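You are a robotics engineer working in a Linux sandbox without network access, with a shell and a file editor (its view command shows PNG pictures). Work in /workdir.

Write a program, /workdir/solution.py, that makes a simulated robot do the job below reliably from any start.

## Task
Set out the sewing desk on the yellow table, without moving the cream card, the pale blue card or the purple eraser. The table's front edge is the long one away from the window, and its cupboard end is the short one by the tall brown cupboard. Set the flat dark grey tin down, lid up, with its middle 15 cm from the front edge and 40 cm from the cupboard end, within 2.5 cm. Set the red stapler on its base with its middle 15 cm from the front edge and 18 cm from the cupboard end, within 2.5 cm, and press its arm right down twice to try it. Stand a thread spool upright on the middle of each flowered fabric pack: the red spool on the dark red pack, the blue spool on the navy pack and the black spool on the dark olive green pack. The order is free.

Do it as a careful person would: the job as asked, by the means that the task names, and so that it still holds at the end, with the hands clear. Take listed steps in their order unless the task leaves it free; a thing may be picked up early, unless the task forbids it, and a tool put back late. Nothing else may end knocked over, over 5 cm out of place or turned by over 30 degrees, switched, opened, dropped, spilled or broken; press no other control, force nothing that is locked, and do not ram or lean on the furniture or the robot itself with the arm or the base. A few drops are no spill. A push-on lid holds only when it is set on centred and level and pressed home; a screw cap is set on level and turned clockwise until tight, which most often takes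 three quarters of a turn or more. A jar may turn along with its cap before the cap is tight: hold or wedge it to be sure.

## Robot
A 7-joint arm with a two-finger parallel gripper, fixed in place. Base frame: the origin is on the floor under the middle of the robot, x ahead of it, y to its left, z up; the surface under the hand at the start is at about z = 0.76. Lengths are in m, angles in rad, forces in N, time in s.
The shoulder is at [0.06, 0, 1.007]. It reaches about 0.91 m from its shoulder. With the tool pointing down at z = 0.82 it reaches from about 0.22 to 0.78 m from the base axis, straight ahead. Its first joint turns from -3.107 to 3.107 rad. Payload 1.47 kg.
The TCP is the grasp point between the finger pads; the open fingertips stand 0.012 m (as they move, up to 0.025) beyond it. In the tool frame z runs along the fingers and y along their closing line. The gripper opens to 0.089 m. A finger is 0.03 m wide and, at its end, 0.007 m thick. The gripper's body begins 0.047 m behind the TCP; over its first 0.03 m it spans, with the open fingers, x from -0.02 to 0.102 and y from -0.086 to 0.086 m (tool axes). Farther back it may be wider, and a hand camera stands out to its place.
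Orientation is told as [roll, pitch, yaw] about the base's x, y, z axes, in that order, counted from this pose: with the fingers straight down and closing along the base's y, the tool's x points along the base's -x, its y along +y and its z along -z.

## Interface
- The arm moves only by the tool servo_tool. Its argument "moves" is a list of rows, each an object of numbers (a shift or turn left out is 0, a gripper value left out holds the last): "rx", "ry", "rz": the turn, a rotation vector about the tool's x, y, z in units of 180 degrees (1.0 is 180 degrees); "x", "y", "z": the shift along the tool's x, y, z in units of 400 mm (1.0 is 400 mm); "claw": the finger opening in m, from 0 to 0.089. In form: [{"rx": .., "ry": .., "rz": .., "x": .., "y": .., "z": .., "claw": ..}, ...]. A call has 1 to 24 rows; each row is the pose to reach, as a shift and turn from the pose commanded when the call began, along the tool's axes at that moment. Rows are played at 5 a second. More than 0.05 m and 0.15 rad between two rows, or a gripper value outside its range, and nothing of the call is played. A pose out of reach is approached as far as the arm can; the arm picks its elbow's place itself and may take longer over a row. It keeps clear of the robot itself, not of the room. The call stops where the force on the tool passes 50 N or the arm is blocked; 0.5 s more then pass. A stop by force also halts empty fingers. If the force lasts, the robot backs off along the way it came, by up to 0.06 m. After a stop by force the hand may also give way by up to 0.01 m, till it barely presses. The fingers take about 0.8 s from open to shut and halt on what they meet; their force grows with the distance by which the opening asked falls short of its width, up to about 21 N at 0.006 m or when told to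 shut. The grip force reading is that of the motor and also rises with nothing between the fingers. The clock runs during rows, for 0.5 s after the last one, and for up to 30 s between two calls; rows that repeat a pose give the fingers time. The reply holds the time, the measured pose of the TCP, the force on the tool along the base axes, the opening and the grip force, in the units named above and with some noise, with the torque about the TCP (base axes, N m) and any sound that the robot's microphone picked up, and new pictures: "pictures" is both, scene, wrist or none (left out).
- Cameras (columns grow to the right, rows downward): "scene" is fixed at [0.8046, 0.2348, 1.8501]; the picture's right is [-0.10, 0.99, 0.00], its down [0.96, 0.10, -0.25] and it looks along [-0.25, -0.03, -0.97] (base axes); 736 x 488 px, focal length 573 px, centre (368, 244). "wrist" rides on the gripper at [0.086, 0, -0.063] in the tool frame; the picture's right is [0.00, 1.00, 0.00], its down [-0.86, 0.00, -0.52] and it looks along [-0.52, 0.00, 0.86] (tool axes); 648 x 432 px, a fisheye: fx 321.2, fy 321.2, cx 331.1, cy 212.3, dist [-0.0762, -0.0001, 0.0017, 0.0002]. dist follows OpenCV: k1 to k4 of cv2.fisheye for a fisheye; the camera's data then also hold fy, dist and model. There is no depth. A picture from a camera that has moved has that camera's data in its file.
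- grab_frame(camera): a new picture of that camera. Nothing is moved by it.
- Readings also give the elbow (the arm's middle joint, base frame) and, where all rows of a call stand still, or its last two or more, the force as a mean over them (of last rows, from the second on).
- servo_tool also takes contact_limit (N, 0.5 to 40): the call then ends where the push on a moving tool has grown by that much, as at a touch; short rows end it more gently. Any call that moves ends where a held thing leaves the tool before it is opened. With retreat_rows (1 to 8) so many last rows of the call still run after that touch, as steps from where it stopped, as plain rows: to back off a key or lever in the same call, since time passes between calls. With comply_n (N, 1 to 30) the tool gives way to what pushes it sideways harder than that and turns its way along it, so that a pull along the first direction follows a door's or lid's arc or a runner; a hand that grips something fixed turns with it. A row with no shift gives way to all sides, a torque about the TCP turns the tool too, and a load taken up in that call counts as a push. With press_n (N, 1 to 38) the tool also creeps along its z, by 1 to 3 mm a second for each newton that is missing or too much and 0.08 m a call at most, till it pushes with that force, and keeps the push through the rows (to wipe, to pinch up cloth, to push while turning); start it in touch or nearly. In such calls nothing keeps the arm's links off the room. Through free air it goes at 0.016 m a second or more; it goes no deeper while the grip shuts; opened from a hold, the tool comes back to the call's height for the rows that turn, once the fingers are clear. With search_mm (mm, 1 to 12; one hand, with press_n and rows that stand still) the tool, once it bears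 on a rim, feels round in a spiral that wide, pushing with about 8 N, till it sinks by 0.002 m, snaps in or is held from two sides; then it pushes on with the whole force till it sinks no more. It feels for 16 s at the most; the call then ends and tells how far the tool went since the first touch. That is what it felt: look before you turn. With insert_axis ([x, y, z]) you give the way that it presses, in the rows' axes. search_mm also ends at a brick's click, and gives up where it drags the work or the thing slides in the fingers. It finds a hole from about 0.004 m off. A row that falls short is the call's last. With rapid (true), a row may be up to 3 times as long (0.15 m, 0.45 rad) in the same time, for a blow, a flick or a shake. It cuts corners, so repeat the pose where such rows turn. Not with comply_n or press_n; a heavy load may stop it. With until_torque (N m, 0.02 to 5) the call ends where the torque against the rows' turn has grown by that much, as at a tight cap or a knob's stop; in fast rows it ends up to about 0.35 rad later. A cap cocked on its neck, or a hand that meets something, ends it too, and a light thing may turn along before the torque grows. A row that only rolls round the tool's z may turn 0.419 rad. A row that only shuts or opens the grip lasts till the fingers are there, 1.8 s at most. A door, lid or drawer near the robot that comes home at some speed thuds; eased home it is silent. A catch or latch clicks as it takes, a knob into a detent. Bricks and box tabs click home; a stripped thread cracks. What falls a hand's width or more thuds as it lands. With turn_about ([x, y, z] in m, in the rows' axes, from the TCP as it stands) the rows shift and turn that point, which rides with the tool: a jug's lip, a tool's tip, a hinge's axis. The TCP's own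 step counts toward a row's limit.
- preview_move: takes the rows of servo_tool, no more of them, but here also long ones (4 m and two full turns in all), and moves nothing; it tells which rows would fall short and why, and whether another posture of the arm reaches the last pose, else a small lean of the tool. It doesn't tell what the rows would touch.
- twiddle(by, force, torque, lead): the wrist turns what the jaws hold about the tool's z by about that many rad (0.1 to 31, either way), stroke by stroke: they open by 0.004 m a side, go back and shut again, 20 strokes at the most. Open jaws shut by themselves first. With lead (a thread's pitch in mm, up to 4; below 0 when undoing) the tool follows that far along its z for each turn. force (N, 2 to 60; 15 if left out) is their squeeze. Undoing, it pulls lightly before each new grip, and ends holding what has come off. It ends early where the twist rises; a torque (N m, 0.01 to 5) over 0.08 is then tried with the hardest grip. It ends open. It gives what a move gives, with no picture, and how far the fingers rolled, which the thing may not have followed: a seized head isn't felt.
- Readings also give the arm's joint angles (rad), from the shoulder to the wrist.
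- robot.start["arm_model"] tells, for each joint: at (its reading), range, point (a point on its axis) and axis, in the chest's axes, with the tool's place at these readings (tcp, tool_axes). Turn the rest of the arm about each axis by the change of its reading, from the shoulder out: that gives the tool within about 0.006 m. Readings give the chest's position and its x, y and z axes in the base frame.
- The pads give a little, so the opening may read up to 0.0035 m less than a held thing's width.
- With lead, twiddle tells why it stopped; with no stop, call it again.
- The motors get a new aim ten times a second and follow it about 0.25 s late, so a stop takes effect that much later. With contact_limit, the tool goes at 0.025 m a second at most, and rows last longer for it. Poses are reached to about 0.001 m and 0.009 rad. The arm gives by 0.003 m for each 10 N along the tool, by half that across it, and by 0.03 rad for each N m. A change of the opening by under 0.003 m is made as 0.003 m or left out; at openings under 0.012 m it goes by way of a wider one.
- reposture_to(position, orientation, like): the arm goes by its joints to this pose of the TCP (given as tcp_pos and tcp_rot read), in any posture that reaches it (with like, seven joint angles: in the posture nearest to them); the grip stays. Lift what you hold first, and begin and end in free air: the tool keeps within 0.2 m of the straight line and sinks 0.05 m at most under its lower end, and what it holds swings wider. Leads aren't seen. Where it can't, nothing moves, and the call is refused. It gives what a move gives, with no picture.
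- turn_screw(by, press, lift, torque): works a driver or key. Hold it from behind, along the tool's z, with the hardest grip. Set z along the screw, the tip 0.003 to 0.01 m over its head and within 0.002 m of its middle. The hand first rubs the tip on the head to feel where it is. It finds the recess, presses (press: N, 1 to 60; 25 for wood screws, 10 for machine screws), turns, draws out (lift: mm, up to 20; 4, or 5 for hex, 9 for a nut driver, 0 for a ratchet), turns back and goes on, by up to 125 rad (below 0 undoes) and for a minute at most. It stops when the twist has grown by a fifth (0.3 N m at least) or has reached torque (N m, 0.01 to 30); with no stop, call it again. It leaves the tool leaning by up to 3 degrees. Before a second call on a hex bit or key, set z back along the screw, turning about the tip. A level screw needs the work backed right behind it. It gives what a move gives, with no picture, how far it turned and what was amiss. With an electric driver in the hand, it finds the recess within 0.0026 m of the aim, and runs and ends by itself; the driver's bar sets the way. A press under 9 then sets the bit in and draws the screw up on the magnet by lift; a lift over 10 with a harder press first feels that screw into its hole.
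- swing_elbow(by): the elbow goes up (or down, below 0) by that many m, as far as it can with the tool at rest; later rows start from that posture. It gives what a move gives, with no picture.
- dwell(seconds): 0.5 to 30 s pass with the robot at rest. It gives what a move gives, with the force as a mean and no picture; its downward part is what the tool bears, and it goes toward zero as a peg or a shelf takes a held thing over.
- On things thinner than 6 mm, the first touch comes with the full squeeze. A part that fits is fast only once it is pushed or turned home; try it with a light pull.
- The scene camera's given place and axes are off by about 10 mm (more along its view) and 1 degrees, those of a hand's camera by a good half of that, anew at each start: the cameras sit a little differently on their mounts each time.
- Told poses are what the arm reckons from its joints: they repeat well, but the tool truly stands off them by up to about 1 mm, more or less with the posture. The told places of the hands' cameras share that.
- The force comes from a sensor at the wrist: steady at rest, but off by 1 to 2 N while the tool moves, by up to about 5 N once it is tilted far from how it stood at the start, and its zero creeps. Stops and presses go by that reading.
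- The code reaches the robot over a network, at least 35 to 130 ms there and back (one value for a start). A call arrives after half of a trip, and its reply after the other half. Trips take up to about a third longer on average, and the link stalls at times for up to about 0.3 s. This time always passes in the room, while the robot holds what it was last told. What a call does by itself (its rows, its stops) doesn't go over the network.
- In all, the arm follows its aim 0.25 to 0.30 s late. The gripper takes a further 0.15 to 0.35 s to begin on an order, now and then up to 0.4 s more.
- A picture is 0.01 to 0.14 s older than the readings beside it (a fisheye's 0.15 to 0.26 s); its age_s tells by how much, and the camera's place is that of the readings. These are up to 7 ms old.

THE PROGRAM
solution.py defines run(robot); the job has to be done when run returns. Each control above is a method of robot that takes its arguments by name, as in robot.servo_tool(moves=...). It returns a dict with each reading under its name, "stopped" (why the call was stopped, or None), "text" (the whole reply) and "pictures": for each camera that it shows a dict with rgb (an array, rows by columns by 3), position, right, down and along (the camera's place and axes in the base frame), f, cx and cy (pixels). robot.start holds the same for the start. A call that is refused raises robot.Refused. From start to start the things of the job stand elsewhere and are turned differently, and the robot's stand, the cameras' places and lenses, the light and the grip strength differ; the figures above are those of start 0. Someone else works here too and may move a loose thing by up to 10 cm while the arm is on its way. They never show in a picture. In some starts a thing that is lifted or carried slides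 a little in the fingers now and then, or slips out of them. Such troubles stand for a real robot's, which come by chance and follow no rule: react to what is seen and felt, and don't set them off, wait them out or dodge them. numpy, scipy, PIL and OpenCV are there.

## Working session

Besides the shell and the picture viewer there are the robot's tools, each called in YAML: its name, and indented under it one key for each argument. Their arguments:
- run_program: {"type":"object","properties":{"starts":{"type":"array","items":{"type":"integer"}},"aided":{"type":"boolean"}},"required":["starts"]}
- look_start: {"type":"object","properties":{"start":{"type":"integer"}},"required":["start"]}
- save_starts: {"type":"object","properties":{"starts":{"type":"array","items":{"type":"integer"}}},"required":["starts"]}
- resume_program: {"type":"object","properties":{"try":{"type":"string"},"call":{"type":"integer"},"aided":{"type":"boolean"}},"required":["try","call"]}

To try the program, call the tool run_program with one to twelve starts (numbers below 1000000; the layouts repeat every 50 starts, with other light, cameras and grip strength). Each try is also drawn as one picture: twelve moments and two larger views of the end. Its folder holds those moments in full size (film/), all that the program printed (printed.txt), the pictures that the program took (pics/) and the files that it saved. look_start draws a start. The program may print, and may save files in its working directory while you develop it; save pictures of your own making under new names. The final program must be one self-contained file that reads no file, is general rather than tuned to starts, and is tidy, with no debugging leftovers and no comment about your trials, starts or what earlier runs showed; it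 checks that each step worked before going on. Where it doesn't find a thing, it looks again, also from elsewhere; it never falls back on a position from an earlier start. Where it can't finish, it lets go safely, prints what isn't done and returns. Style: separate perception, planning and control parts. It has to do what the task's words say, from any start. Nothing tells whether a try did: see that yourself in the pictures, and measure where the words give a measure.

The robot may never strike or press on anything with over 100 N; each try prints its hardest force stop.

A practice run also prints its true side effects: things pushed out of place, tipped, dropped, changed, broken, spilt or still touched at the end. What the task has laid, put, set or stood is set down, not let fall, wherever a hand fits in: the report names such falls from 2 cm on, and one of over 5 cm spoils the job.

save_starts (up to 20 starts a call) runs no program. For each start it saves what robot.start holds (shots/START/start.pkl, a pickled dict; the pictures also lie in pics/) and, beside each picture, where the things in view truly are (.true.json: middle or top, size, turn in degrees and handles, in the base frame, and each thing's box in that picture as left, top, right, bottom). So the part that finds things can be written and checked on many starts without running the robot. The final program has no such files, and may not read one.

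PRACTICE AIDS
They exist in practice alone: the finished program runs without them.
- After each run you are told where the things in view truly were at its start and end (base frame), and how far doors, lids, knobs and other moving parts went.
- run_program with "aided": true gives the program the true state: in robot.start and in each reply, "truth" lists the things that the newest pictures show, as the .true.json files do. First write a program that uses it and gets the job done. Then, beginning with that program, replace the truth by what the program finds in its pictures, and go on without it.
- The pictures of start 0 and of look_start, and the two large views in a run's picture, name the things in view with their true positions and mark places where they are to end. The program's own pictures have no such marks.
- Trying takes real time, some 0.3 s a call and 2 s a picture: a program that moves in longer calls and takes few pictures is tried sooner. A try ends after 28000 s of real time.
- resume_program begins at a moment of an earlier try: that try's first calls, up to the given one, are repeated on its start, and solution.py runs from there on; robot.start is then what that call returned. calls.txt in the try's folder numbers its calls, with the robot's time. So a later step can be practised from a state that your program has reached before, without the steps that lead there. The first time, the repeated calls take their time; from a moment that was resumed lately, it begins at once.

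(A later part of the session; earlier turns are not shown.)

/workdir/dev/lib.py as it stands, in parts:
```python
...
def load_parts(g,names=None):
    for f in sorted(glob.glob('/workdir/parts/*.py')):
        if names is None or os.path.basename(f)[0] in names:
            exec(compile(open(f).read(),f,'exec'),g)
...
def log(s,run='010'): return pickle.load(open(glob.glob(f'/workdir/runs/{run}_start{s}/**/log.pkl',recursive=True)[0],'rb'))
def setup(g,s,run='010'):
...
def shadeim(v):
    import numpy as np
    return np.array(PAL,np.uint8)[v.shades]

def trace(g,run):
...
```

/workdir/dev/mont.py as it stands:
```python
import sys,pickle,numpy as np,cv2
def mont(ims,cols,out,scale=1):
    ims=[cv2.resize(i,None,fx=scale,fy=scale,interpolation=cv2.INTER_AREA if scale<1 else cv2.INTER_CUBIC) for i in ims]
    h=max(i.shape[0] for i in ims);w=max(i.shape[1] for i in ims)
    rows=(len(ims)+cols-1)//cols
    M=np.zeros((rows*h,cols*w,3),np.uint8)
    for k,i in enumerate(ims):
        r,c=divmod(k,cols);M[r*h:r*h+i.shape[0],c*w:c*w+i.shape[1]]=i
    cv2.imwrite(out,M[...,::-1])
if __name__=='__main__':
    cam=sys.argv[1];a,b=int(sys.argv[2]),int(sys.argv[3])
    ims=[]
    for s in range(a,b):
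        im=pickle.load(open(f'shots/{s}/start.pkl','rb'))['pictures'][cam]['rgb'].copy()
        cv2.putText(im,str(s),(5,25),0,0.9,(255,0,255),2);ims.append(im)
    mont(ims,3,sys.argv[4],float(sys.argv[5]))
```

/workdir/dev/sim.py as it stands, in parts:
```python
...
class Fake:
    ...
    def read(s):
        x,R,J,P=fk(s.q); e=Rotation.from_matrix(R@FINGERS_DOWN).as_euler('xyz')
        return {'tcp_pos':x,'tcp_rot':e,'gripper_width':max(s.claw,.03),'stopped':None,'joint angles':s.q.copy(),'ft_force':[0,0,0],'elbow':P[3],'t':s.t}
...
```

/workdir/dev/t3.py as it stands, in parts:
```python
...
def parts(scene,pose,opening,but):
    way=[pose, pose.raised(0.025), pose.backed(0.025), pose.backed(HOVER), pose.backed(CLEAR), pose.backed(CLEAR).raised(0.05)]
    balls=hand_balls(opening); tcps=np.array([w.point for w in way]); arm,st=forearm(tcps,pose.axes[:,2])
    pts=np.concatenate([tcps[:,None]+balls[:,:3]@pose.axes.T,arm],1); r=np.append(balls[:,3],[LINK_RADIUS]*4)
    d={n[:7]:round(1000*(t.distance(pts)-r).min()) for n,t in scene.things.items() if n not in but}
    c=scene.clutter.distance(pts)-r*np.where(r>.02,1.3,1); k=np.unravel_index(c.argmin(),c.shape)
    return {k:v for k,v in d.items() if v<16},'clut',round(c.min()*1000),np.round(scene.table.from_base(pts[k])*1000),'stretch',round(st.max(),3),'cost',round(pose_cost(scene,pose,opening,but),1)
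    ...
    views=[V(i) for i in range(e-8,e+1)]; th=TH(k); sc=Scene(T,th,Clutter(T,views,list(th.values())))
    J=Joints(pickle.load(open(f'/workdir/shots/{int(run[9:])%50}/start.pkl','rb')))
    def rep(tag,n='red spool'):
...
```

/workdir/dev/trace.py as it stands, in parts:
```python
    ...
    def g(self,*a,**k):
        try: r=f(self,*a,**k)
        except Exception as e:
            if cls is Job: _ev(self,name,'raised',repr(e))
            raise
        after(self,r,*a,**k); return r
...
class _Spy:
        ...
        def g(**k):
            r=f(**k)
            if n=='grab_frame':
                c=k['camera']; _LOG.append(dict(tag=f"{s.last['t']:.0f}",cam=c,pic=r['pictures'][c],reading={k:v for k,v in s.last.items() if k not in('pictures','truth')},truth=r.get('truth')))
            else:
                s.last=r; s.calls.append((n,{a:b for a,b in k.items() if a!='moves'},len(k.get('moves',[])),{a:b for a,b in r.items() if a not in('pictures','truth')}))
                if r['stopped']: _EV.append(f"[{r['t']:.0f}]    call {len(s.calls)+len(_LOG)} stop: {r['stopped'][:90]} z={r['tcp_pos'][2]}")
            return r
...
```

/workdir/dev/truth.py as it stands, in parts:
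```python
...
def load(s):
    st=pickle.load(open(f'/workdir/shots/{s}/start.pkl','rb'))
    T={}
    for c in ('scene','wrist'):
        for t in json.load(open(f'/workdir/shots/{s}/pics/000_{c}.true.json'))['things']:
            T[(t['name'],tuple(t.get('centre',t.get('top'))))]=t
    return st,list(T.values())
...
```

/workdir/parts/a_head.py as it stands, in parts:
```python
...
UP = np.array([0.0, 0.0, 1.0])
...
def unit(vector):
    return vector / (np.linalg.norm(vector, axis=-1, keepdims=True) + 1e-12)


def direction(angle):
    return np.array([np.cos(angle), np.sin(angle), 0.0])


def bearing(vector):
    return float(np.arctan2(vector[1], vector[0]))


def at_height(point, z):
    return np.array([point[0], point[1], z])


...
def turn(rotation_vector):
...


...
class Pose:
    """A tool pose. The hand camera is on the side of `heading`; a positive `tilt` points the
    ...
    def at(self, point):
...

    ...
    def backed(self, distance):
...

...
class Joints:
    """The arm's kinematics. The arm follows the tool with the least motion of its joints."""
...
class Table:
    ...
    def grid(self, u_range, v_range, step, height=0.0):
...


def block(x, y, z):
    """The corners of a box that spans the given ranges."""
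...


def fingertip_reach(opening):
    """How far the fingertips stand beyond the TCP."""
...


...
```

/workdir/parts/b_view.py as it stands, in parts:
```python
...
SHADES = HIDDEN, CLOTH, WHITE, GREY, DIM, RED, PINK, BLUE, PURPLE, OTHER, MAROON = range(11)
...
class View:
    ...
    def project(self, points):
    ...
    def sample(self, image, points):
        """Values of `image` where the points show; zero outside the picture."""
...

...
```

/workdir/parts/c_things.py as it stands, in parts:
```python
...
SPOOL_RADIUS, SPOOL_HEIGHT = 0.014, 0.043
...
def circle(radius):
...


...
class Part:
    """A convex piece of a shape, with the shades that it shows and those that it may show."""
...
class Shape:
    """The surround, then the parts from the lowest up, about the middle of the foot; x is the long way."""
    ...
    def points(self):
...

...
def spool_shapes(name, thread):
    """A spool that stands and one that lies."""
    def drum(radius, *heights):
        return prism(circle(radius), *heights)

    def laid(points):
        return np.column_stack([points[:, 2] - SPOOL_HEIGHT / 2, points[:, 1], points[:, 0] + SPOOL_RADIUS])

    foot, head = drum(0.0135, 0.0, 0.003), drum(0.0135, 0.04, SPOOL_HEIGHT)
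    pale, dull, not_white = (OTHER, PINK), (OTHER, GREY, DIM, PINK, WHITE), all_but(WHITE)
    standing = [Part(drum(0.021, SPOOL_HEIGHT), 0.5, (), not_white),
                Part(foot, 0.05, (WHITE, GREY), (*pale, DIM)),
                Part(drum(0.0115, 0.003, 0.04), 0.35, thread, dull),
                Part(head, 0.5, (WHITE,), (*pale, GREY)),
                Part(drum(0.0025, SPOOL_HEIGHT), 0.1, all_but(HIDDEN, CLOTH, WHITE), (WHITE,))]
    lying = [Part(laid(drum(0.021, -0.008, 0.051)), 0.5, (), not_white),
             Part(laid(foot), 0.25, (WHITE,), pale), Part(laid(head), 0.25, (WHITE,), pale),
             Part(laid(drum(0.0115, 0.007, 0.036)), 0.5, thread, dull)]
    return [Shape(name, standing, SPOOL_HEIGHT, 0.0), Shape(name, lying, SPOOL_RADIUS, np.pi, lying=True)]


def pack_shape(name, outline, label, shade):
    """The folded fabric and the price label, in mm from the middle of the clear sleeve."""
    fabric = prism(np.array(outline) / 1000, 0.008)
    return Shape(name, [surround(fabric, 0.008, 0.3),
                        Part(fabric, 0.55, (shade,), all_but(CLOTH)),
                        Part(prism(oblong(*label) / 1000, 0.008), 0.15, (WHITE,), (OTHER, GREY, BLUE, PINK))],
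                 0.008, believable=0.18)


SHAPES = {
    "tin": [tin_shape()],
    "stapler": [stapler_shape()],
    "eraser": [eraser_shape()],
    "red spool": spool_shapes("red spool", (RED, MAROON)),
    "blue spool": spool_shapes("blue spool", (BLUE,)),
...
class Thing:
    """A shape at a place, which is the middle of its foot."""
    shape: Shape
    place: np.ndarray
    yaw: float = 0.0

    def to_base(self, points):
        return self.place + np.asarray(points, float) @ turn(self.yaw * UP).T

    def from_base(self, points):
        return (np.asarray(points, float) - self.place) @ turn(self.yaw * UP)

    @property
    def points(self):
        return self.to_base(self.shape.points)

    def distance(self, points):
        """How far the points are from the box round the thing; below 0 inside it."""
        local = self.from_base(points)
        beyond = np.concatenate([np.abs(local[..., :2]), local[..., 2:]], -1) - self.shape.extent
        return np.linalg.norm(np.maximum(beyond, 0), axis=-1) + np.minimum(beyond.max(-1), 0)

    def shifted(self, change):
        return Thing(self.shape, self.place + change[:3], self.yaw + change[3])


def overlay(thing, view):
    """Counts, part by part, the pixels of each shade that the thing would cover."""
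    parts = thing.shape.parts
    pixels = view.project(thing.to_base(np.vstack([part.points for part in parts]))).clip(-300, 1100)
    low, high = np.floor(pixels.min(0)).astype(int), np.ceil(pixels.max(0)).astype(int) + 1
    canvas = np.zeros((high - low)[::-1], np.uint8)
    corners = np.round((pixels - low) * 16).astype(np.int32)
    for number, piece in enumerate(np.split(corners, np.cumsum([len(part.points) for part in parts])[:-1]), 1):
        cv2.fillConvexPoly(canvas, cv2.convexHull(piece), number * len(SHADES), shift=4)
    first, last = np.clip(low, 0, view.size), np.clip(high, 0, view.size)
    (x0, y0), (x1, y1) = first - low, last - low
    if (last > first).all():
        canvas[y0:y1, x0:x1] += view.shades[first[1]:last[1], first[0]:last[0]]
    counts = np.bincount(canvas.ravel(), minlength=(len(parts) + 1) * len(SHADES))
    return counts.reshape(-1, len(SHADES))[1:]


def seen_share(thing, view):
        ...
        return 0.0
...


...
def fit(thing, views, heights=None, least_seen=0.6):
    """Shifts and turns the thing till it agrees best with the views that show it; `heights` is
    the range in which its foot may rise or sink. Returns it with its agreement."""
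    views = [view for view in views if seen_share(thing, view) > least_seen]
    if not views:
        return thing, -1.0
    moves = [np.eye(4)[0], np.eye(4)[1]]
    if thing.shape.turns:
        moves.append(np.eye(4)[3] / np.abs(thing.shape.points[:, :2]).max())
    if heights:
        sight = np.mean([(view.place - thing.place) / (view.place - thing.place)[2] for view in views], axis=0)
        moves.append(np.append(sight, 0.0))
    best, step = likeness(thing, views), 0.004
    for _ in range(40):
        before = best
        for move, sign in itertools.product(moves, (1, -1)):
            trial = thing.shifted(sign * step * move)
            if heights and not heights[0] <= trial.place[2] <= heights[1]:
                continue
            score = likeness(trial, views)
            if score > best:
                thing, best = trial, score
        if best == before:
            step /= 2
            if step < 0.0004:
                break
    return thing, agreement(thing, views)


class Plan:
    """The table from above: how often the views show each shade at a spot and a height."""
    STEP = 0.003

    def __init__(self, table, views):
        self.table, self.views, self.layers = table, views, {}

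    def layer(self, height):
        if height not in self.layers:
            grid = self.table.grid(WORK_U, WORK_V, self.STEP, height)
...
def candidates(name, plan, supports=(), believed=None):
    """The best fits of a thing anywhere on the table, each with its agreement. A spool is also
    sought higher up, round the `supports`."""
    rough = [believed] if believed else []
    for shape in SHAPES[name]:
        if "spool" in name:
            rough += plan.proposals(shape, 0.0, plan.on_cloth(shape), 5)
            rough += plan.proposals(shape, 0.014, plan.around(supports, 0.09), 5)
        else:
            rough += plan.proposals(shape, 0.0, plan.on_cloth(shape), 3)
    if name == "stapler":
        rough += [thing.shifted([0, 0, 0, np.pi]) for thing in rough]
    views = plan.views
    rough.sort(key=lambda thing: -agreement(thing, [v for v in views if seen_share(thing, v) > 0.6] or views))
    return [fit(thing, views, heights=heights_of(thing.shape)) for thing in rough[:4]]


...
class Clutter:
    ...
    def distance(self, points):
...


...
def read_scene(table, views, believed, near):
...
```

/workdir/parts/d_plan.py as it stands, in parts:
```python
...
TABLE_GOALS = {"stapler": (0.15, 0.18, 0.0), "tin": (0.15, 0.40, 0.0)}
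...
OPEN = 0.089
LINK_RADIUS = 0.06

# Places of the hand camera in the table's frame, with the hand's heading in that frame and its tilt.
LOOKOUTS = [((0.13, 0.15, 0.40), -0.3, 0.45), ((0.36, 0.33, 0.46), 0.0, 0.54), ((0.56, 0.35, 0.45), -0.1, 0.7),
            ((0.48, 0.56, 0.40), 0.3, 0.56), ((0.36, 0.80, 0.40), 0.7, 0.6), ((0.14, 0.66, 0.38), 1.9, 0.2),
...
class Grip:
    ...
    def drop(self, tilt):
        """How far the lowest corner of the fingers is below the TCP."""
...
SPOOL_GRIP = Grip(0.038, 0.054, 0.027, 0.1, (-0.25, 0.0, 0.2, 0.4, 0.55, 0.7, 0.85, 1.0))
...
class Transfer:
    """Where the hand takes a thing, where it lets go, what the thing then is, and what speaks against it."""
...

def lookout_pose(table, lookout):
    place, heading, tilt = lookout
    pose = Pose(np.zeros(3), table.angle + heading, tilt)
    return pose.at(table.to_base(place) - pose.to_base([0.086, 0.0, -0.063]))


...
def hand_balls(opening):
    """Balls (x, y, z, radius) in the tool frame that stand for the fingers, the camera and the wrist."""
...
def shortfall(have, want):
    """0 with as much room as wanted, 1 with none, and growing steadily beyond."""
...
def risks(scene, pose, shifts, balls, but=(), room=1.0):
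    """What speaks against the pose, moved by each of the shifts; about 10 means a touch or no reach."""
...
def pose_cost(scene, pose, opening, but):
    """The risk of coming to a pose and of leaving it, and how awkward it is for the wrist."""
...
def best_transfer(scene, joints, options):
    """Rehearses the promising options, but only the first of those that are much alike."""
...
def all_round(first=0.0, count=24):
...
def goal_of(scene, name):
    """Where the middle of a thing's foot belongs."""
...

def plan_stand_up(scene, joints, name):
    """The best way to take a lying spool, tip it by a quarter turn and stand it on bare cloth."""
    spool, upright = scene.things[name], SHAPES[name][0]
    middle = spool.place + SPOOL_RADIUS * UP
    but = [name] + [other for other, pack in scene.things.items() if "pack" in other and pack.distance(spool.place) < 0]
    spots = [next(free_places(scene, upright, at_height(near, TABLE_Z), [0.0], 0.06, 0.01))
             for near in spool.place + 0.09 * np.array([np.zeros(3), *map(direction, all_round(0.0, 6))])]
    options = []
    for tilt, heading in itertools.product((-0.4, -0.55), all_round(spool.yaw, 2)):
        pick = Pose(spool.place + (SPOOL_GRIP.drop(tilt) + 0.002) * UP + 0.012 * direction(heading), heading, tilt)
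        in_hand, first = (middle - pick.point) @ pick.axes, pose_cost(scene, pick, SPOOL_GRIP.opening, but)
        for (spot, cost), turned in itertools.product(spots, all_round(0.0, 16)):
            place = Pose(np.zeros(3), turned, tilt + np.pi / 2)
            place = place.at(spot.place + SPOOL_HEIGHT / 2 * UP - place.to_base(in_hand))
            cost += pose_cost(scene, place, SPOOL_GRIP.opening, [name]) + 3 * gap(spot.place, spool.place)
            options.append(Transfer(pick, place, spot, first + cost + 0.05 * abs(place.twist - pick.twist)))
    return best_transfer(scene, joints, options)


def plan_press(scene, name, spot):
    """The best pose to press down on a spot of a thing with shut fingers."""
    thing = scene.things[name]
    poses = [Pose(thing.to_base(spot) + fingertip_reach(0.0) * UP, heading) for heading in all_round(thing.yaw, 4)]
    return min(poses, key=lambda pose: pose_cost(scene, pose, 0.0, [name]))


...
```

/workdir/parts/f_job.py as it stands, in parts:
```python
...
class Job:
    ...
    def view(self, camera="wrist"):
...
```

View /workdir/dev/m.png

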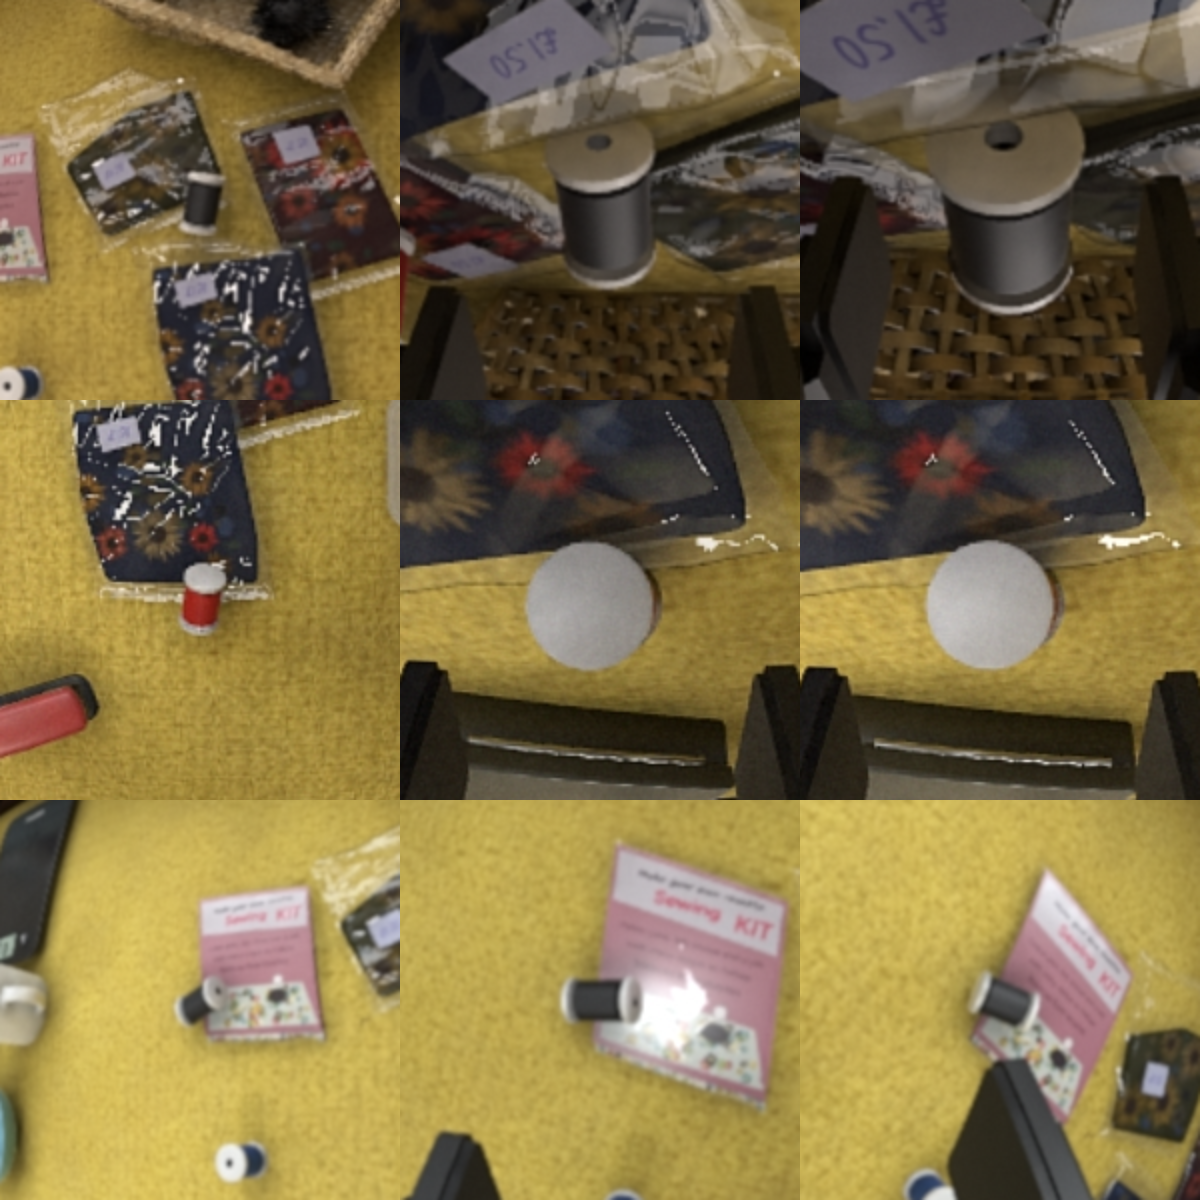

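```bash
cd /workdir && python3 - <<'E'
p='parts/c_things.py'; s=open(p).read()
s=s.replace('''    """A shape at a place, which is the middle of its foot."""
    shape: Shape
    place: np.ndarray
    yaw: float = 0.0

    def to_base(self, points):
        return self.place + np.asarray(points, float) @ turn(self.yaw * UP).T

    def from_base(self, points):
        return (np.asarray(points, float) - self.place) @ turn(self.yaw * UP)
''','''    """A shape at a place, which is the middle of its foot. A positive pitch raises its +x end."""
    shape: Shape
    place: np.ndarray
    yaw: float = 0.0
    pitch: float = 0.0

    @cached_property
    def axes(self):
        return turn(self.yaw * UP) @ turn([0.0, -self.pitch, 0.0])

    def to_base(self, points):
        return self.place + np.asarray(points, float) @ self.axes.T

    def from_base(self, points):
        return (np.asarray(points, float) - self.place) @ self.axes
''')
s=s.replace('''        return Thing(self.shape, self.place + change[:3], self.yaw + change[3])
''','''        return Thing(self.shape, self.place + change[:3], self.yaw + change[3], self.pitch + change[4])

    def end_for_end(self):
        return Thing(self.shape, self.place, self.yaw + np.pi, -self.pitch)
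''')
s=s.replace("thing.shifted([0, 0, 0, np.pi])","thing.end_for_end()")
s=s.replace('''    for number, piece in enumerate(np.split(corners, np.cumsum([len(part.points) for part in parts])[:-1]), 1):
        cv2.fillConvexPoly(canvas, cv2.convexHull(piece), number * len(SHADES), shift=4)
''','''    pieces = list(enumerate(np.split(corners, np.cumsum([len(part.points) for part in parts])[:-1]), 1))
    if thing.shape.lying and thing.from_base(view.place)[0] < 0:
        pieces[1:] = pieces[:0:-1]
    for number, piece in pieces:
        cv2.fillConvexPoly(canvas, cv2.convexHull(piece), number * len(SHADES), shift=4)
''')
s=s.replace('''             Part(laid(foot), 0.25, (WHITE,), pale), Part(laid(head), 0.25, (WHITE,), pale),
             Part(laid(drum(0.0115, 0.007, 0.036)), 0.5, thread, dull)]''','''             Part(laid(foot), 0.25, (WHITE, GREY), pale),
             Part(laid(reel), 0.5, thread, dull),
             Part(laid(head), 0.25, (WHITE, GREY), pale)]''')
s=s.replace("foot, head = drum(0.0135, 0.0, 0.003), drum(0.0135, 0.04, SPOOL_HEIGHT)","foot, reel, head = drum(0.0135, 0.0, 0.003), drum(0.0115, 0.003, 0.04), drum(0.0135, 0.04, SPOOL_HEIGHT)")
s=s.replace("Part(drum(0.0115, 0.003, 0.04), 0.35, thread, dull)","Part(reel, 0.35, thread, dull)")
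s=s.replace('''    moves = [np.eye(4)[0], np.eye(4)[1]]
    if thing.shape.turns:
        moves.append(np.eye(4)[3] / np.abs(thing.shape.points[:, :2]).max())
    if heights:
        sight = np.mean([(view.place - thing.place) / (view.place - thing.place)[2] for view in views], axis=0)
        moves.append(np.append(sight, 0.0))
''','''    along_x, along_y, _, yawing, pitching = np.eye(5)
    moves, radius = [along_x, along_y], np.abs(thing.shape.points[:, :2]).max()
    if thing.shape.turns:
        moves.append(yawing / radius)
    if heights:
        sight = np.mean([(view.place - thing.place) / (view.place - thing.place)[2] for view in views], axis=0)
        moves.append(np.append(sight, [0.0, 0.0]))
    if heights and thing.shape.lying:
        moves.append(pitching / radius - SPOOL_RADIUS / radius * np.append(-thing.axes[:, 0], [0.0, 0.0]))
''')
open(p,'w').write(s)
E
cat > dev/t5.py <<'E'
import sys;sys.path.insert(0,'/workdir/dev')
from lib import *
load_parts(globals(),'abcd')
ims=[]
for run,n,k,idx in (('015_start232','black spool',1,(14,47,49)),('015_start224','red spool',1,(14,47,15)),('015_start228','black spool',2,(46,48,49))):
    L,T,V,TH,looks,calls=trace(globals(),run); e=looks[k]
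    views=[V(i) for i in range(e-8,e+1)]; th=TH(k)
    c=candidates(n,Plan(T,views),[th[x].place for x in th if 'pack' in x]+[th[n].place])
    for t,s in c: print(run,t.shape.lying,np.round(T.from_base(t.to_base([0,0,.014]))*1000),'yaw',round(np.degrees(t.yaw)),'pitch',round(np.degrees(t.pitch)),round(s,2))
    t=max(c,key=lambda x:x[1])[0]
    for i in idx:
        v=V(i); g,s=fit(t,[v],least_seen=.2); print('   ',i,round(s,2),round(np.linalg.norm(g.points-t.points,axis=1).max()*1000,1))
        im=cv2.imdecode(L[i]['pic']['rgb'],1).copy(); sh=shadeim(v).copy()
        for part in t.shape.parts[1:]: cv2.polylines(sh,[cv2.convexHull(v.project(t.to_base(part.points)).astype(np.int32))],True,(0,0,0),1)
        r=int(max(25,.045/np.linalg.norm(v.place-t.place)*v.focal[0])); c=v.project(t.to_base([0,0,.014])).astype(int).clip(r,v.size-r)
        ims+=[cv2.resize(x[c[1]-r:c[1]+r,c[0]-r:c[0]+r],(220,220),interpolation=0) for x in (im,sh)]
mont(ims,6,'/workdir/dev/m.png',1)
E
python3 dev/t5.py
```

```text
015_start232 True [281. 791.  17.] yaw 105 pitch -21 0.99
015_start232 True [298. 760.  20.] yaw 127 pitch 13 1.0
015_start232 True [303. 743.  27.] yaw 120 pitch -11 1.0
015_start232 True [703. 935.  16.] yaw 117 pitch -21 0.96
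    14 1.0 8.2
    47 -1.0 0.0
    49 -1.0 0.0
015_start224 True [294. 341.  23.] yaw 169 pitch -31 0.81
015_start224 True [458. 335.  13.] yaw 10 pitch -16 0.46
015_start224 True [294. 341.  21.] yaw 170 pitch -28 0.79
015_start224 True [489. 323.  26.] yaw 18 pitch 0 0.4
    14 0.79 0.0
    47 0.93 7.2
    15 -1.0 0.0
015_start228 True [121. 384.  21.] yaw 46 pitch 11 1.0
015_start228 True [139. 377.  14.] yaw 41 pitch 11 1.0
015_start228 True [175. 409.  26.] yaw 50 pitch 11 1.0
015_start228 True [188. 413.  22.] yaw 108 pitch 8 1.0
    46 1.0 4.5
    48 -1.0 0.0
    49 -1.0 0.0
```

View /workdir/dev/m.png

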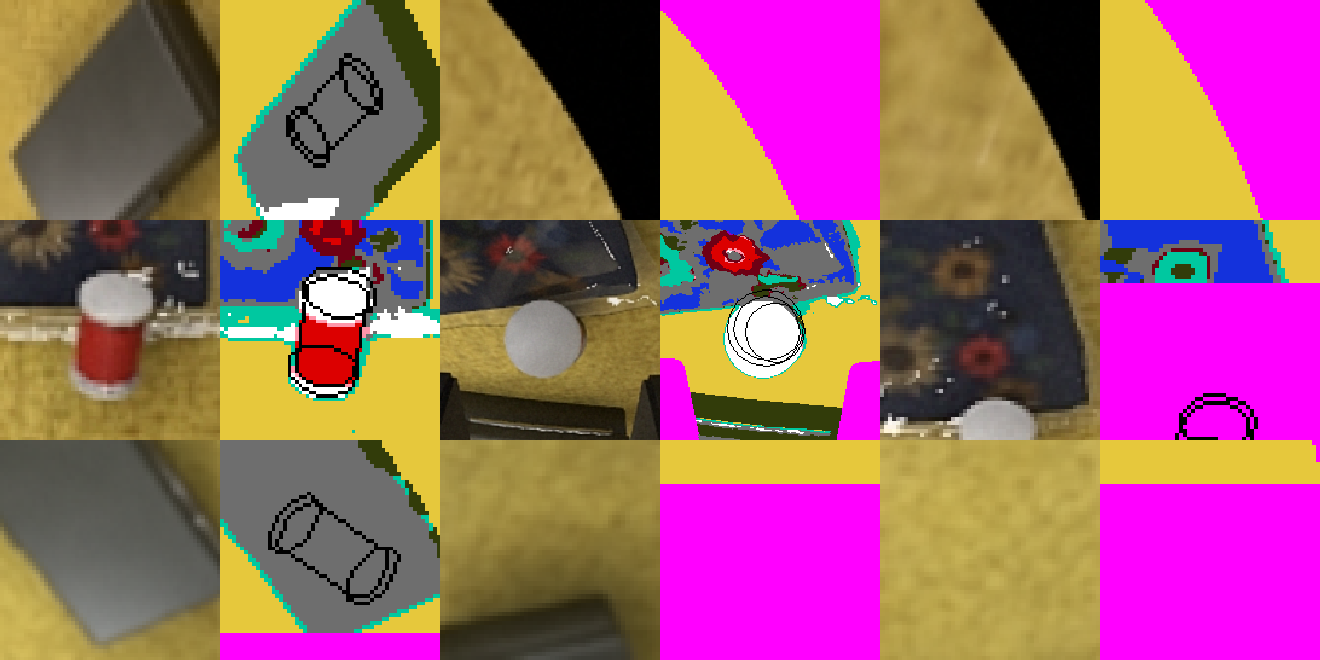

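```bash
cd /workdir && sed -i 's/Part(laid(foot), 0.25, (WHITE, GREY), pale)/Part(laid(foot), 0.3, (WHITE,), pale)/; s/Part(laid(head), 0.25, (WHITE, GREY), pale)/Part(laid(head), 0.3, (WHITE,), pale)/' parts/c_things.py && python3 dev/t5.py
```

```text
015_start232 True [470. 395.  20.] yaw 167 pitch -16 0.72
015_start232 True [471. 396.  20.] yaw 165 pitch -21 0.71
015_start232 False [482. 401.  16.] yaw 0 pitch 0 0.31
015_start232 True [522. 455.  14.] yaw 146 pitch -11 0.37
    14 0.83 0.5
    47 0.06 5.0
    49 -0.21 26.9
015_start224 True [293. 341.  22.] yaw 171 pitch -32 0.74
015_start224 True [294. 342.  21.] yaw 171 pitch -27 0.7
015_start224 True [491. 323.  30.] yaw 18 pitch 0 0.26
015_start224 True [493. 560.  13.] yaw 177 pitch 5 0.12
    14 0.78 1.4
    47 0.83 7.1
    15 -1.0 0.0
015_start228 False [562. 931.  14.] yaw 0 pitch 0 0.35
015_start228 True [457. 632.  20.] yaw 105 pitch -21 0.6
015_start228 False [447. 610.  25.] yaw 0 pitch 0 0.27
015_start228 False [448. 608.  14.] yaw 0 pitch 0 0.23
    46 0.65 2.0
    48 0.63 0.0
    49 0.75 1.0
```

View /workdir/dev/m.png

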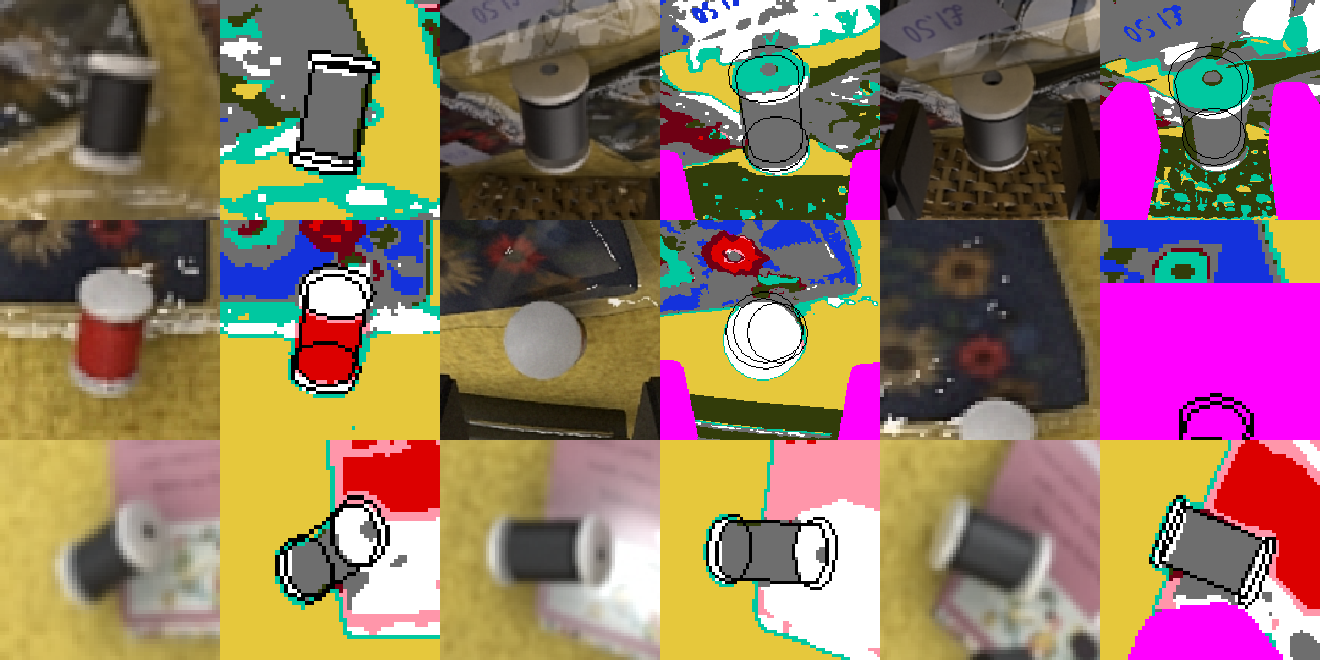

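```bash
cd /workdir && python3 - <<'E'
p='parts/c_things.py'; s=open(p).read()
s=s.replace('''             Part(laid(foot), 0.3, (WHITE,), pale),
             Part(laid(reel), 0.5, thread, dull),
             Part(laid(head), 0.3, (WHITE,), pale)]''','''             Part(laid(drum(0.012, 0.0)), 0.08, (WHITE, OTHER), (CLOTH, GREY, PINK)),
             Part(laid(foot), 0.25, (WHITE,), pale),
             Part(laid(reel), 0.4, thread, dull),
             Part(laid(head), 0.25, (WHITE,), pale),
             Part(laid(drum(0.012, SPOOL_HEIGHT)), 0.08, (WHITE, OTHER), (CLOTH, GREY, PINK))]''')
s=s.replace('''class Plan:
''','''def hole_contrast(spool, view):
    """How much darker than all round it the darkest spot near the middle of a lying spool's +x end is."""
    steps = np.arange(-0.005, 0.0051, 0.0005)
    spots = block([SPOOL_HEIGHT / 2], steps, SPOOL_RADIUS + steps)[:, None]
    light = np.log(cv2.GaussianBlur(view.colour[..., :2].sum(-1), (0, 0), 0.8) + 0.02)
    core, ring = (view.sample(light, spool.to_base(spots + np.insert(circle(radius), 0, 0.0, axis=1)))
                  for radius in (0.001, 0.0055))
    return (ring.min(1) - core.mean(1)).max()


class Plan:
''')
open(p,'w').write(s)
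E
cat >> dev/t5.py <<'E'
for run,n,k,idx in (('015_start232','black spool',1,(47,49,59)),('015_start224','red spool',1,(47,57)),('015_start228','black spool',2,())):
    L,T,V,TH,looks,calls=trace(globals(),run); e=looks[k]
    views=[V(i) for i in range(e-8,e+1)]; th=TH(k)
    t=max(candidates(n,Plan(T,views),[th[x].place for x in th if 'pack' in x]+[th[n].place]),key=lambda x:x[1])[0]
    for q in (t,t.end_for_end()):
        o=[]
        for i in [*range(e-8,e+1),*idx]:
            v=V(i); d=q.from_base(v.place)-[.0215,0,.014]; f=d[0]/np.linalg.norm(d)
            if f>.15 and seen_share(q,v)>.8: o.append(f'{i}{"" if v.fisheye else "s"}: face {f:.2f} d {np.linalg.norm(d):.2f} c {hole_contrast(q,v):.2f}')
        print(run,round(np.degrees(q.yaw)),o)
for s in (3,14):
    L,T,V=setup(globals(),s); views=[V(i) for i in (33,34)]
    print([(np.round(T.from_base(t['centre'])*1000),t['tilt']) for t in L[33]['truth'] if t['name']=='thread spool'],[(t.shape.lying,np.round(T.from_base(t.place)*1000),round(x,2)) for t,x in candidates('red spool',Plan(T,views),[T.to_base([.485,.305,0])])])
E
python3 dev/t5.py; export OMP_NUM_THREADS=1 OPENBLAS_NUM_THREADS=1; python3 dev/t_margin.py 014 015 | grep -A2 'spool' | cut -c1-200
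```

```text
015_start232 True [470. 395.  17.] yaw 164 pitch -9 0.67
015_start232 True [469. 397.  20.] yaw 165 pitch -11 0.67
015_start232 False [482. 401.  16.] yaw 0 pitch 0 0.31
015_start232 False [432. 183.  16.] yaw 0 pitch 0 0.26
    14 0.86 2.9
    47 0.17 1.7
    49 0.11 6.9
015_start224 True [292. 339.  15.] yaw 161 pitch -11 0.49
015_start224 True [502. 636.  13.] yaw 4 pitch 11 0.25
015_start224 True [294. 342.  20.] yaw 170 pitch -29 0.66
015_start224 True [494. 563.  13.] yaw -5 pitch 8 0.25
    14 0.7 0.5
    47 0.92 10.5
    15 -1.0 0.0
015_start228 True [459. 634.  14.] yaw 108 pitch -5 0.58
015_start228 False [562. 931.  14.] yaw 0 pitch 0 0.35
015_start228 True [470. 923.  14.] yaw 150 pitch 0 0.3
015_start228 False [447. 610.  25.] yaw 0 pitch 0 0.27
    46 0.57 2.5
    48 0.67 2.2
    49 0.71 0.7
015_start232 164 ['12: face 0.29 d 0.57 c -0.10', '17: face 0.22 d 0.57 c -0.05', '20: face 0.43 d 0.47 c -0.10', '47: face 0.74 d 0.16 c 0.35', '49: face 0.84 d 0.11 c 0.93', '59: face 0.75 d 0.16 c 0.27']
015_start232 344 ['15: face 0.33 d 0.45 c -0.03']
015_start224 170 []
015_start224 350 ['13s: face 0.62 d 1.13 c -0.03', '14: face 0.58 d 0.43 c -0.03', '18s: face 0.62 d 1.13 c -0.03', '47: face 0.98 d 0.14 c -0.05', '57: face 0.98 d 0.14 c -0.05']
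015_start228 108 ['49: face 0.31 d 0.42 c -0.04']
015_start228 288 ['44: face 0.54 d 0.69 c 0.05', '46: face 0.52 d 0.53 c 0.18', '48: face 0.23 d 0.39 c 0.05', '52: face 0.26 d 0.50 c 0.01']
[(array([277., 268.,  14.]), 90), (array([376., 372.,  29.]), 4), (array([525., 458.,  34.]), 0)] [(False, array([512., 332.,   0.]), np.float64(0.54)), (True, array([503., 629.,   0.]), np.float64(0.37)), (False, array([516., 559.,  15.]), np.float64(0.27)), (False, array([438., 548.,   0.]), np.float64(0.2))]
[(array([262., 307.,  14.]), 90), (array([375., 372.,  29.]), 4), (array([526., 456.,  34.]), 0)] [(True, array([266., 303.,   0.]), np.float64(0.9)), (False, array([511., 334.,   4.]), np.float64(0.55)), (False, array([ 63., 557.,   3.]), np.float64(0.4)), (False, array([510., 335.,   1.]), np.float64(0.56))]
red spool 43 WRONG [] 
  true low [(0.47, 'start224/6'), (0.71, 'start211/0'), (0.71, 'start124/0')] 
  false high [(0.32, ([498, 564, 0], True), 'start142/0'), (0.31, ([512, 635, 0], True), 'start125/0'), (0.31, ([500, 559, 0], True), 'start101/0')]
blue spool 43 WRONG [] 
  true low [(0.59, 'start211/0'), (0.61, 'start243/0'), (0.61, 'start215/0')] 
  false high [(0.33, ([362, 1007, 0], True), 'start232/6'), (0.31, ([371, 1011, 0], True), 'start101/1'), (0.28, ([416, 382, 8], True), 'start122/2')]
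black spool 43 WRONG [] 
  true low [(0.65, 'start228/6'), (0.66, 'start232/6'), (0.77, 'start228/0')] 
  false high [(0.5, ([420, 159, 10], True), 'start122/2'), (0.5, ([420, 152, 8], True), 'start122/0'), (0.5, ([417, 159, 8], True), 'start104/1')]
```

```bash
cd /workdir && python3 - <<'E'
p='parts/c_things.py'; s=open(p).read()
a=s.index('             Part(laid(drum(0.012, 0.0))'); b=s.index('    return [Shape(name, standing')
s=s[:a]+'''             Part(laid(foot), 0.3, (WHITE,), pale),
             Part(laid(reel), 0.5, thread, dull),
             Part(laid(head), 0.3, (WHITE,), pale)]
'''+s[b:]
s=s.replace('''def pack_shape(''','''def close_up(shape):
    """The shape as it looks from close by, where a lying spool's ends take on the cloth's colour."""
    if not shape.lying:
        return shape
    return replace(shape, parts=[Part(part.points, 0.25, (WHITE, OTHER), (CLOTH, GREY, PINK))
                                 if part.shows == (WHITE,) else part for part in shape.parts])


def pack_shape(''')
s=s.replace('''    """A spool that stands and one that lies."""''','''    """A spool that stands and one that lies. Its head is the end with the hole, and lies at +x."""''')
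s=s.replace('''def hole_contrast(spool, view):
    """How much darker than all round it the darkest spot near the middle of a lying spool's +x end is."""
''','''def shows_hole(spool, view):
    """Whether a spot near the middle of a lying spool's +x end is darker than all round it."""
''').replace("return (ring.min(1) - core.mean(1)).max()","return (ring.min(1) - core.mean(1)).max() > 0.08")
open(p,'w').write(s)

p='parts/d_plan.py'; s=open(p).read()
a=s.index('def plan_stand_up'); b=s.index('def plan_press')
s=s[:a]+'''def plan_inspection(scene, name):
    """A lying spool, turned so that its +x end is the easier one to see, and the pose from which to see that."""
    options = []
    for spool in (scene.things[name], scene.things[name].end_for_end()):
        for aside, tilt in itertools.product((-0.5, 0.0, 0.5), (0.3, 0.6)):
            camera = spool.place + 0.13 * direction(spool.yaw + aside) + 0.17 * UP
            facing = unit(spool.from_base(camera))[0]
            for heading in all_round(bearing(camera), 12):
                pose = camera_pose(camera, heading, tilt)
                ahead, aside_of_view = (spool.place - camera) @ pose.axes @ CAMERA_SIGHT.T
                cost = (risks(scene, pose, np.zeros((1, 3)), hand_balls(OPEN), room=2.0)[0] + 0.3 * pose.twist ** 2
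                        + 10 * shortfall(facing - 0.2, 0.4) + 10 * shortfall(ahead - 0.1, 0.1))
                options.append((cost, spool, pose))
    return min(options, key=lambda option: option[0])[1:]


def open_spot(scene, name):
    """A spot of bare cloth near a thing, in easy reach and off the goals."""
    spots = scene.table.grid((0.08, 0.5), (0.1, 0.9), 0.015).reshape(-1, 3)
    off_goals = [np.linalg.norm(spots - goal_of(scene, other), axis=1) - 0.05 for other in TABLE_GOALS]
    room = np.min([scene.distance(spots, [name]), scene.clutter.distance(spots), *off_goals], axis=0)
    costs = (8 * shortfall(room, 0.09) + 2 * np.linalg.norm(spots - scene.things[name].place, axis=1)
             + ((np.hypot(*spots[:, :2].T) - 0.52) / 0.13) ** 2)
    return spots[costs.argmin()]


def plan_stand_up(scene, joints, name):
    """The best way to stand a lying spool on bare cloth, head up. Where the hand cannot get at it so,
    it is first laid down flat there, crosswise to the arm."""
    spool, spot, opening = scene.things[name], open_spot(scene, name), SPOOL_GRIP.opening
    standing, lying = SHAPES[name]
    middle = spool.to_base(SPOOL_RADIUS * UP)
    results = [(Thing(standing, spot, yaw), np.pi / 2, SPOOL_HEIGHT / 2, 0.0) for yaw in all_round(0.0, 16)]
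    results += [(Thing(lying, spot, yaw), 0.0, SPOOL_RADIUS, 7.0) for yaw in all_round(bearing(spot) + np.pi / 2, 2)]
    but = [name, *(other for other in scene.things if "pack" in other)]
    options = []
    for (turned, side), tilt in itertools.product(((0.0, 1), (np.pi, -1)), np.arange(LEAST_TILT, MOST_TILT, 0.15)):
        pick = Pose(middle, spool.yaw + turned, tilt)
        pick = pick.at(at_height(pick.backed(fingertip_reach(SPOOL_GRIP.width)).point, middle[2] - 0.01 + SPOOL_GRIP.drop(tilt)))
        in_hand, first = (middle - pick.point) @ pick.axes, pose_cost(scene, pick, opening, but)
        for result, pitch, height, cost in results:
            place = Pose(np.zeros(3), result.yaw + turned, tilt + side * (pitch - spool.pitch))
            place = place.at(spot + height * UP - place.to_base(in_hand))
            if LEAST_TILT <= place.tilt <= MOST_TILT:
                cost += first + pose_cost(scene, place, opening, [name]) + 0.05 * abs(place.twist - pick.twist)
                options.append(Transfer(pick, place, result, cost))
    return best_transfer(scene, joints, options)


'''+s[b:]
s=s.replace('''def lookout_pose(table, lookout):
    place, heading, tilt = lookout
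    pose = Pose(np.zeros(3), table.angle + heading, tilt)
    return pose.at(table.to_base(place) - pose.to_base([0.086, 0.0, -0.063]))
''','''def camera_pose(place, heading, tilt):
    pose = Pose(np.zeros(3), heading, tilt)
    return pose.at(place - pose.to_base(CAMERA_PLACE))


def lookout_pose(table, lookout):
    place, heading, tilt = lookout
    return camera_pose(table.to_base(place), table.angle + heading, tilt)
''')
s=s.replace('''LINK_RADIUS = 0.06
''','''LINK_RADIUS = 0.06
LEAST_TILT, MOST_TILT = -0.55, 1.25     # beyond these the camera or the hand would touch the table
CAMERA_PLACE, CAMERA_SIGHT = np.array([0.086, 0.0, -0.063]), np.array([-0.52, 0.0, 0.86])
''')
s=s.replace('''                ahead, aside_of_view = (spool.place - camera) @ pose.axes @ CAMERA_SIGHT.T
''','''                ahead = unit(spool.place - camera) @ pose.axes @ CAMERA_SIGHT
''').replace("10 * shortfall(ahead - 0.1, 0.1))","10 * shortfall(ahead - 0.85, 0.12))")
open(p,'w').write(s)
E
cat > dev/t6.py <<'E'
import sys;sys.path.insert(0,'/workdir/dev')
from lib import *
load_parts(globals(),'abcd')
rng=np.random.default_rng(0)
for run,n,k,idx in (('015_start232','black spool',1,(47,49)),('015_start224','red spool',1,(47,)),('015_start228','black spool',2,())):
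    L,T,V,TH,looks,calls=trace(globals(),run); e=looks[k]
    views=[V(i) for i in range(e-8,e+1)]; sc=read_scene(T,views,{},[TH(k)[n].place]); t=sc.things[n]
    J=Joints(pickle.load(open(f'/workdir/shots/{int(run[9:])%50}/start.pkl','rb')))
    print(run,np.round(T.from_base(t.place)*1000),round(np.degrees(t.yaw)),round(np.degrees(t.pitch)),[(round(s,2),round(np.linalg.norm(g.points-t.points,axis=1).max()*1000,1)) for g,s in (fit(replace(t,shape=close_up(t.shape)),[V(i)],least_seen=.2) for i in idx)])
    for q in (t,t.end_for_end(),*[Thing(t.shape,t.place,y) for y in rng.uniform(0,6.3,3)]):
        sc.things[n]=q
        sp,ps=plan_inspection(sc,n); cam=ps.to_base(CAMERA_PLACE)
        o=f'insp risk {risks(sc,ps,np.zeros((1,3)),hand_balls(OPEN),room=2)[0]:.1f} tw {ps.twist:.1f} face {unit(sp.from_base(cam))[0]:.2f} ahead {unit(sp.place-cam)@ps.axes@CAMERA_SIGHT:.2f} |'
        for _ in range(3):
            t0=time.time(); p=plan_stand_up(sc,J,n)
            o+=f' {"flat" if p.result.shape.lying else "UP"} c{p.cost:.1f} t {p.pick.tilt:.2f}>{p.place.tilt:.2f} tw {p.pick.twist:.1f}>{p.place.twist:.1f} at {np.round(T.from_base(p.result.place)[:2]*100)} {time.time()-t0:.0f}s;'
            sc.things[n]=p.result
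            if not p.result.shape.lying: break
        print('  ',o)
E
python3 dev/t6.py
```

```text
015_start232 [474. 394.   6.] 167 -16 [(np.float64(0.75), np.float64(4.9)), (np.float64(0.64), np.float64(14.8))]
   insp risk 6.5 tw 0.0 face 0.73 ahead 0.92 | flat c7.4 t 0.35>0.07 tw -0.2>-1.6 at [26. 61.] 0s; UP c2.1 t -0.55>1.02 tw 1.5>-1.2 at [26. 61.] 0s;
   insp risk 6.5 tw 0.0 face 0.73 ahead 0.92 | flat c7.4 t 0.35>0.07 tw -0.2>-1.6 at [26. 61.] 0s; flat c7.5 t 0.05>0.05 tw -1.6>-1.6 at [26. 61.] 0s; flat c7.5 t 0.05>0.05 tw -1.6>-1.6 at [26. 61.] 0s;
   insp risk 0.1 tw 1.1 face 0.53 ahead 0.92 | flat c7.9 t 0.05>0.05 tw 0.9>1.6 at [26. 61.] 0s; flat c7.5 t 0.05>0.05 tw -1.6>-1.6 at [26. 61.] 0s; flat c7.5 t 0.05>0.05 tw -1.6>-1.6 at [26. 61.] 0s;
   insp risk 0.7 tw 1.7 face 0.61 ahead 0.92 | UP c2.2 t -0.55>1.02 tw 1.7>-1.6 at [26. 61.] 0s;
   insp risk 0.0 tw -2.7 face 0.61 ahead 0.92 | flat c7.4 t 0.20>0.20 tw 0.3>1.6 at [26. 61.] 0s; UP c2.1 t -0.55>1.02 tw 1.5>-1.2 at [26. 61.] 0s;
015_start224 [301. 340.  10.] 171 -32 [(np.float64(0.9), np.float64(6.0))]
   insp risk 0.1 tw 0.0 face 0.87 ahead 0.92 | flat c7.5 t 0.35>-0.21 tw -0.2>1.6 at [22. 30.] 0s; flat c7.5 t 0.05>0.05 tw -1.6>-1.6 at [22. 30.] 0s; flat c7.5 t 0.05>0.05 tw -1.6>-1.6 at [22. 30.] 0s;
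   insp risk 0.1 tw 0.0 face 0.87 ahead 0.92 | UP c2.2 t 0.20>1.21 tw -0.2>0.5 at [22. 30.] 0s;
   insp risk 1.0 tw 0.6 face 0.53 ahead 0.92 | flat c7.3 t 0.05>0.05 tw 0.1>1.6 at [22. 30.] 0s; flat c7.5 t 0.05>0.05 tw 1.6>1.6 at [22. 30.] 0s; flat c7.5 t 0.05>0.05 tw 1.6>1.6 at [22. 30.] 0s;
   insp risk 0.0 tw 1.1 face 0.53 ahead 0.92 | flat c7.7 t 0.35>0.35 tw -1.2>-1.6 at [22. 30.] 0s; flat c7.5 t 0.05>0.05 tw -1.6>-1.6 at [22. 30.] 0s; flat c7.5 t 0.05>0.05 tw -1.6>-1.6 at [22. 30.] 0s;
   insp risk 0.0 tw 1.7 face 0.53 ahead 0.91 | flat c7.4 t 0.20>0.20 tw -0.5>-1.6 at [22. 30.] 0s; flat c7.5 t 0.05>0.05 tw -1.6>-1.6 at [22. 30.] 0s; flat c7.5 t 0.05>0.05 tw -1.6>-1.6 at [22. 30.] 0s;
015_start228 [459. 627.   7.] 105 -21 []
   insp risk 3.5 tw -1.1 face 0.85 ahead 0.90 | flat c102.7 t 0.35>0.72 tw 1.4>-1.6 at [22. 55.] 1s; UP c1.8 t -0.55>1.02 tw -1.5>-1.3 at [22. 55.] 0s;
   insp risk 3.5 tw -1.1 face 0.85 ahead 0.90 | UP c92.4 t -0.55>0.65 tw -1.7>-0.1 at [22. 55.] 3s;
   insp risk 2.4 tw -1.7 face 0.53 ahead 0.89 | flat c7.6 t 0.35>0.35 tw 0.3>1.6 at [22. 55.] 0s; UP c1.8 t -0.55>1.02 tw -1.5>-1.3 at [22. 55.] 0s;
   insp risk 0.0 tw 0.6 face 0.53 ahead 0.87 | UP c8.1 t -0.55>1.02 tw -2.1>-1.7 at [22. 55.] 0s;
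   insp risk 0.0 tw 1.7 face 0.53 ahead 0.87 | flat c8.3 t 0.35>0.35 tw -0.1>-1.6 at [22. 55.] 0s; UP c1.7 t -0.55>1.02 tw 1.5>-0.5 at [22. 55.] 0s;
```

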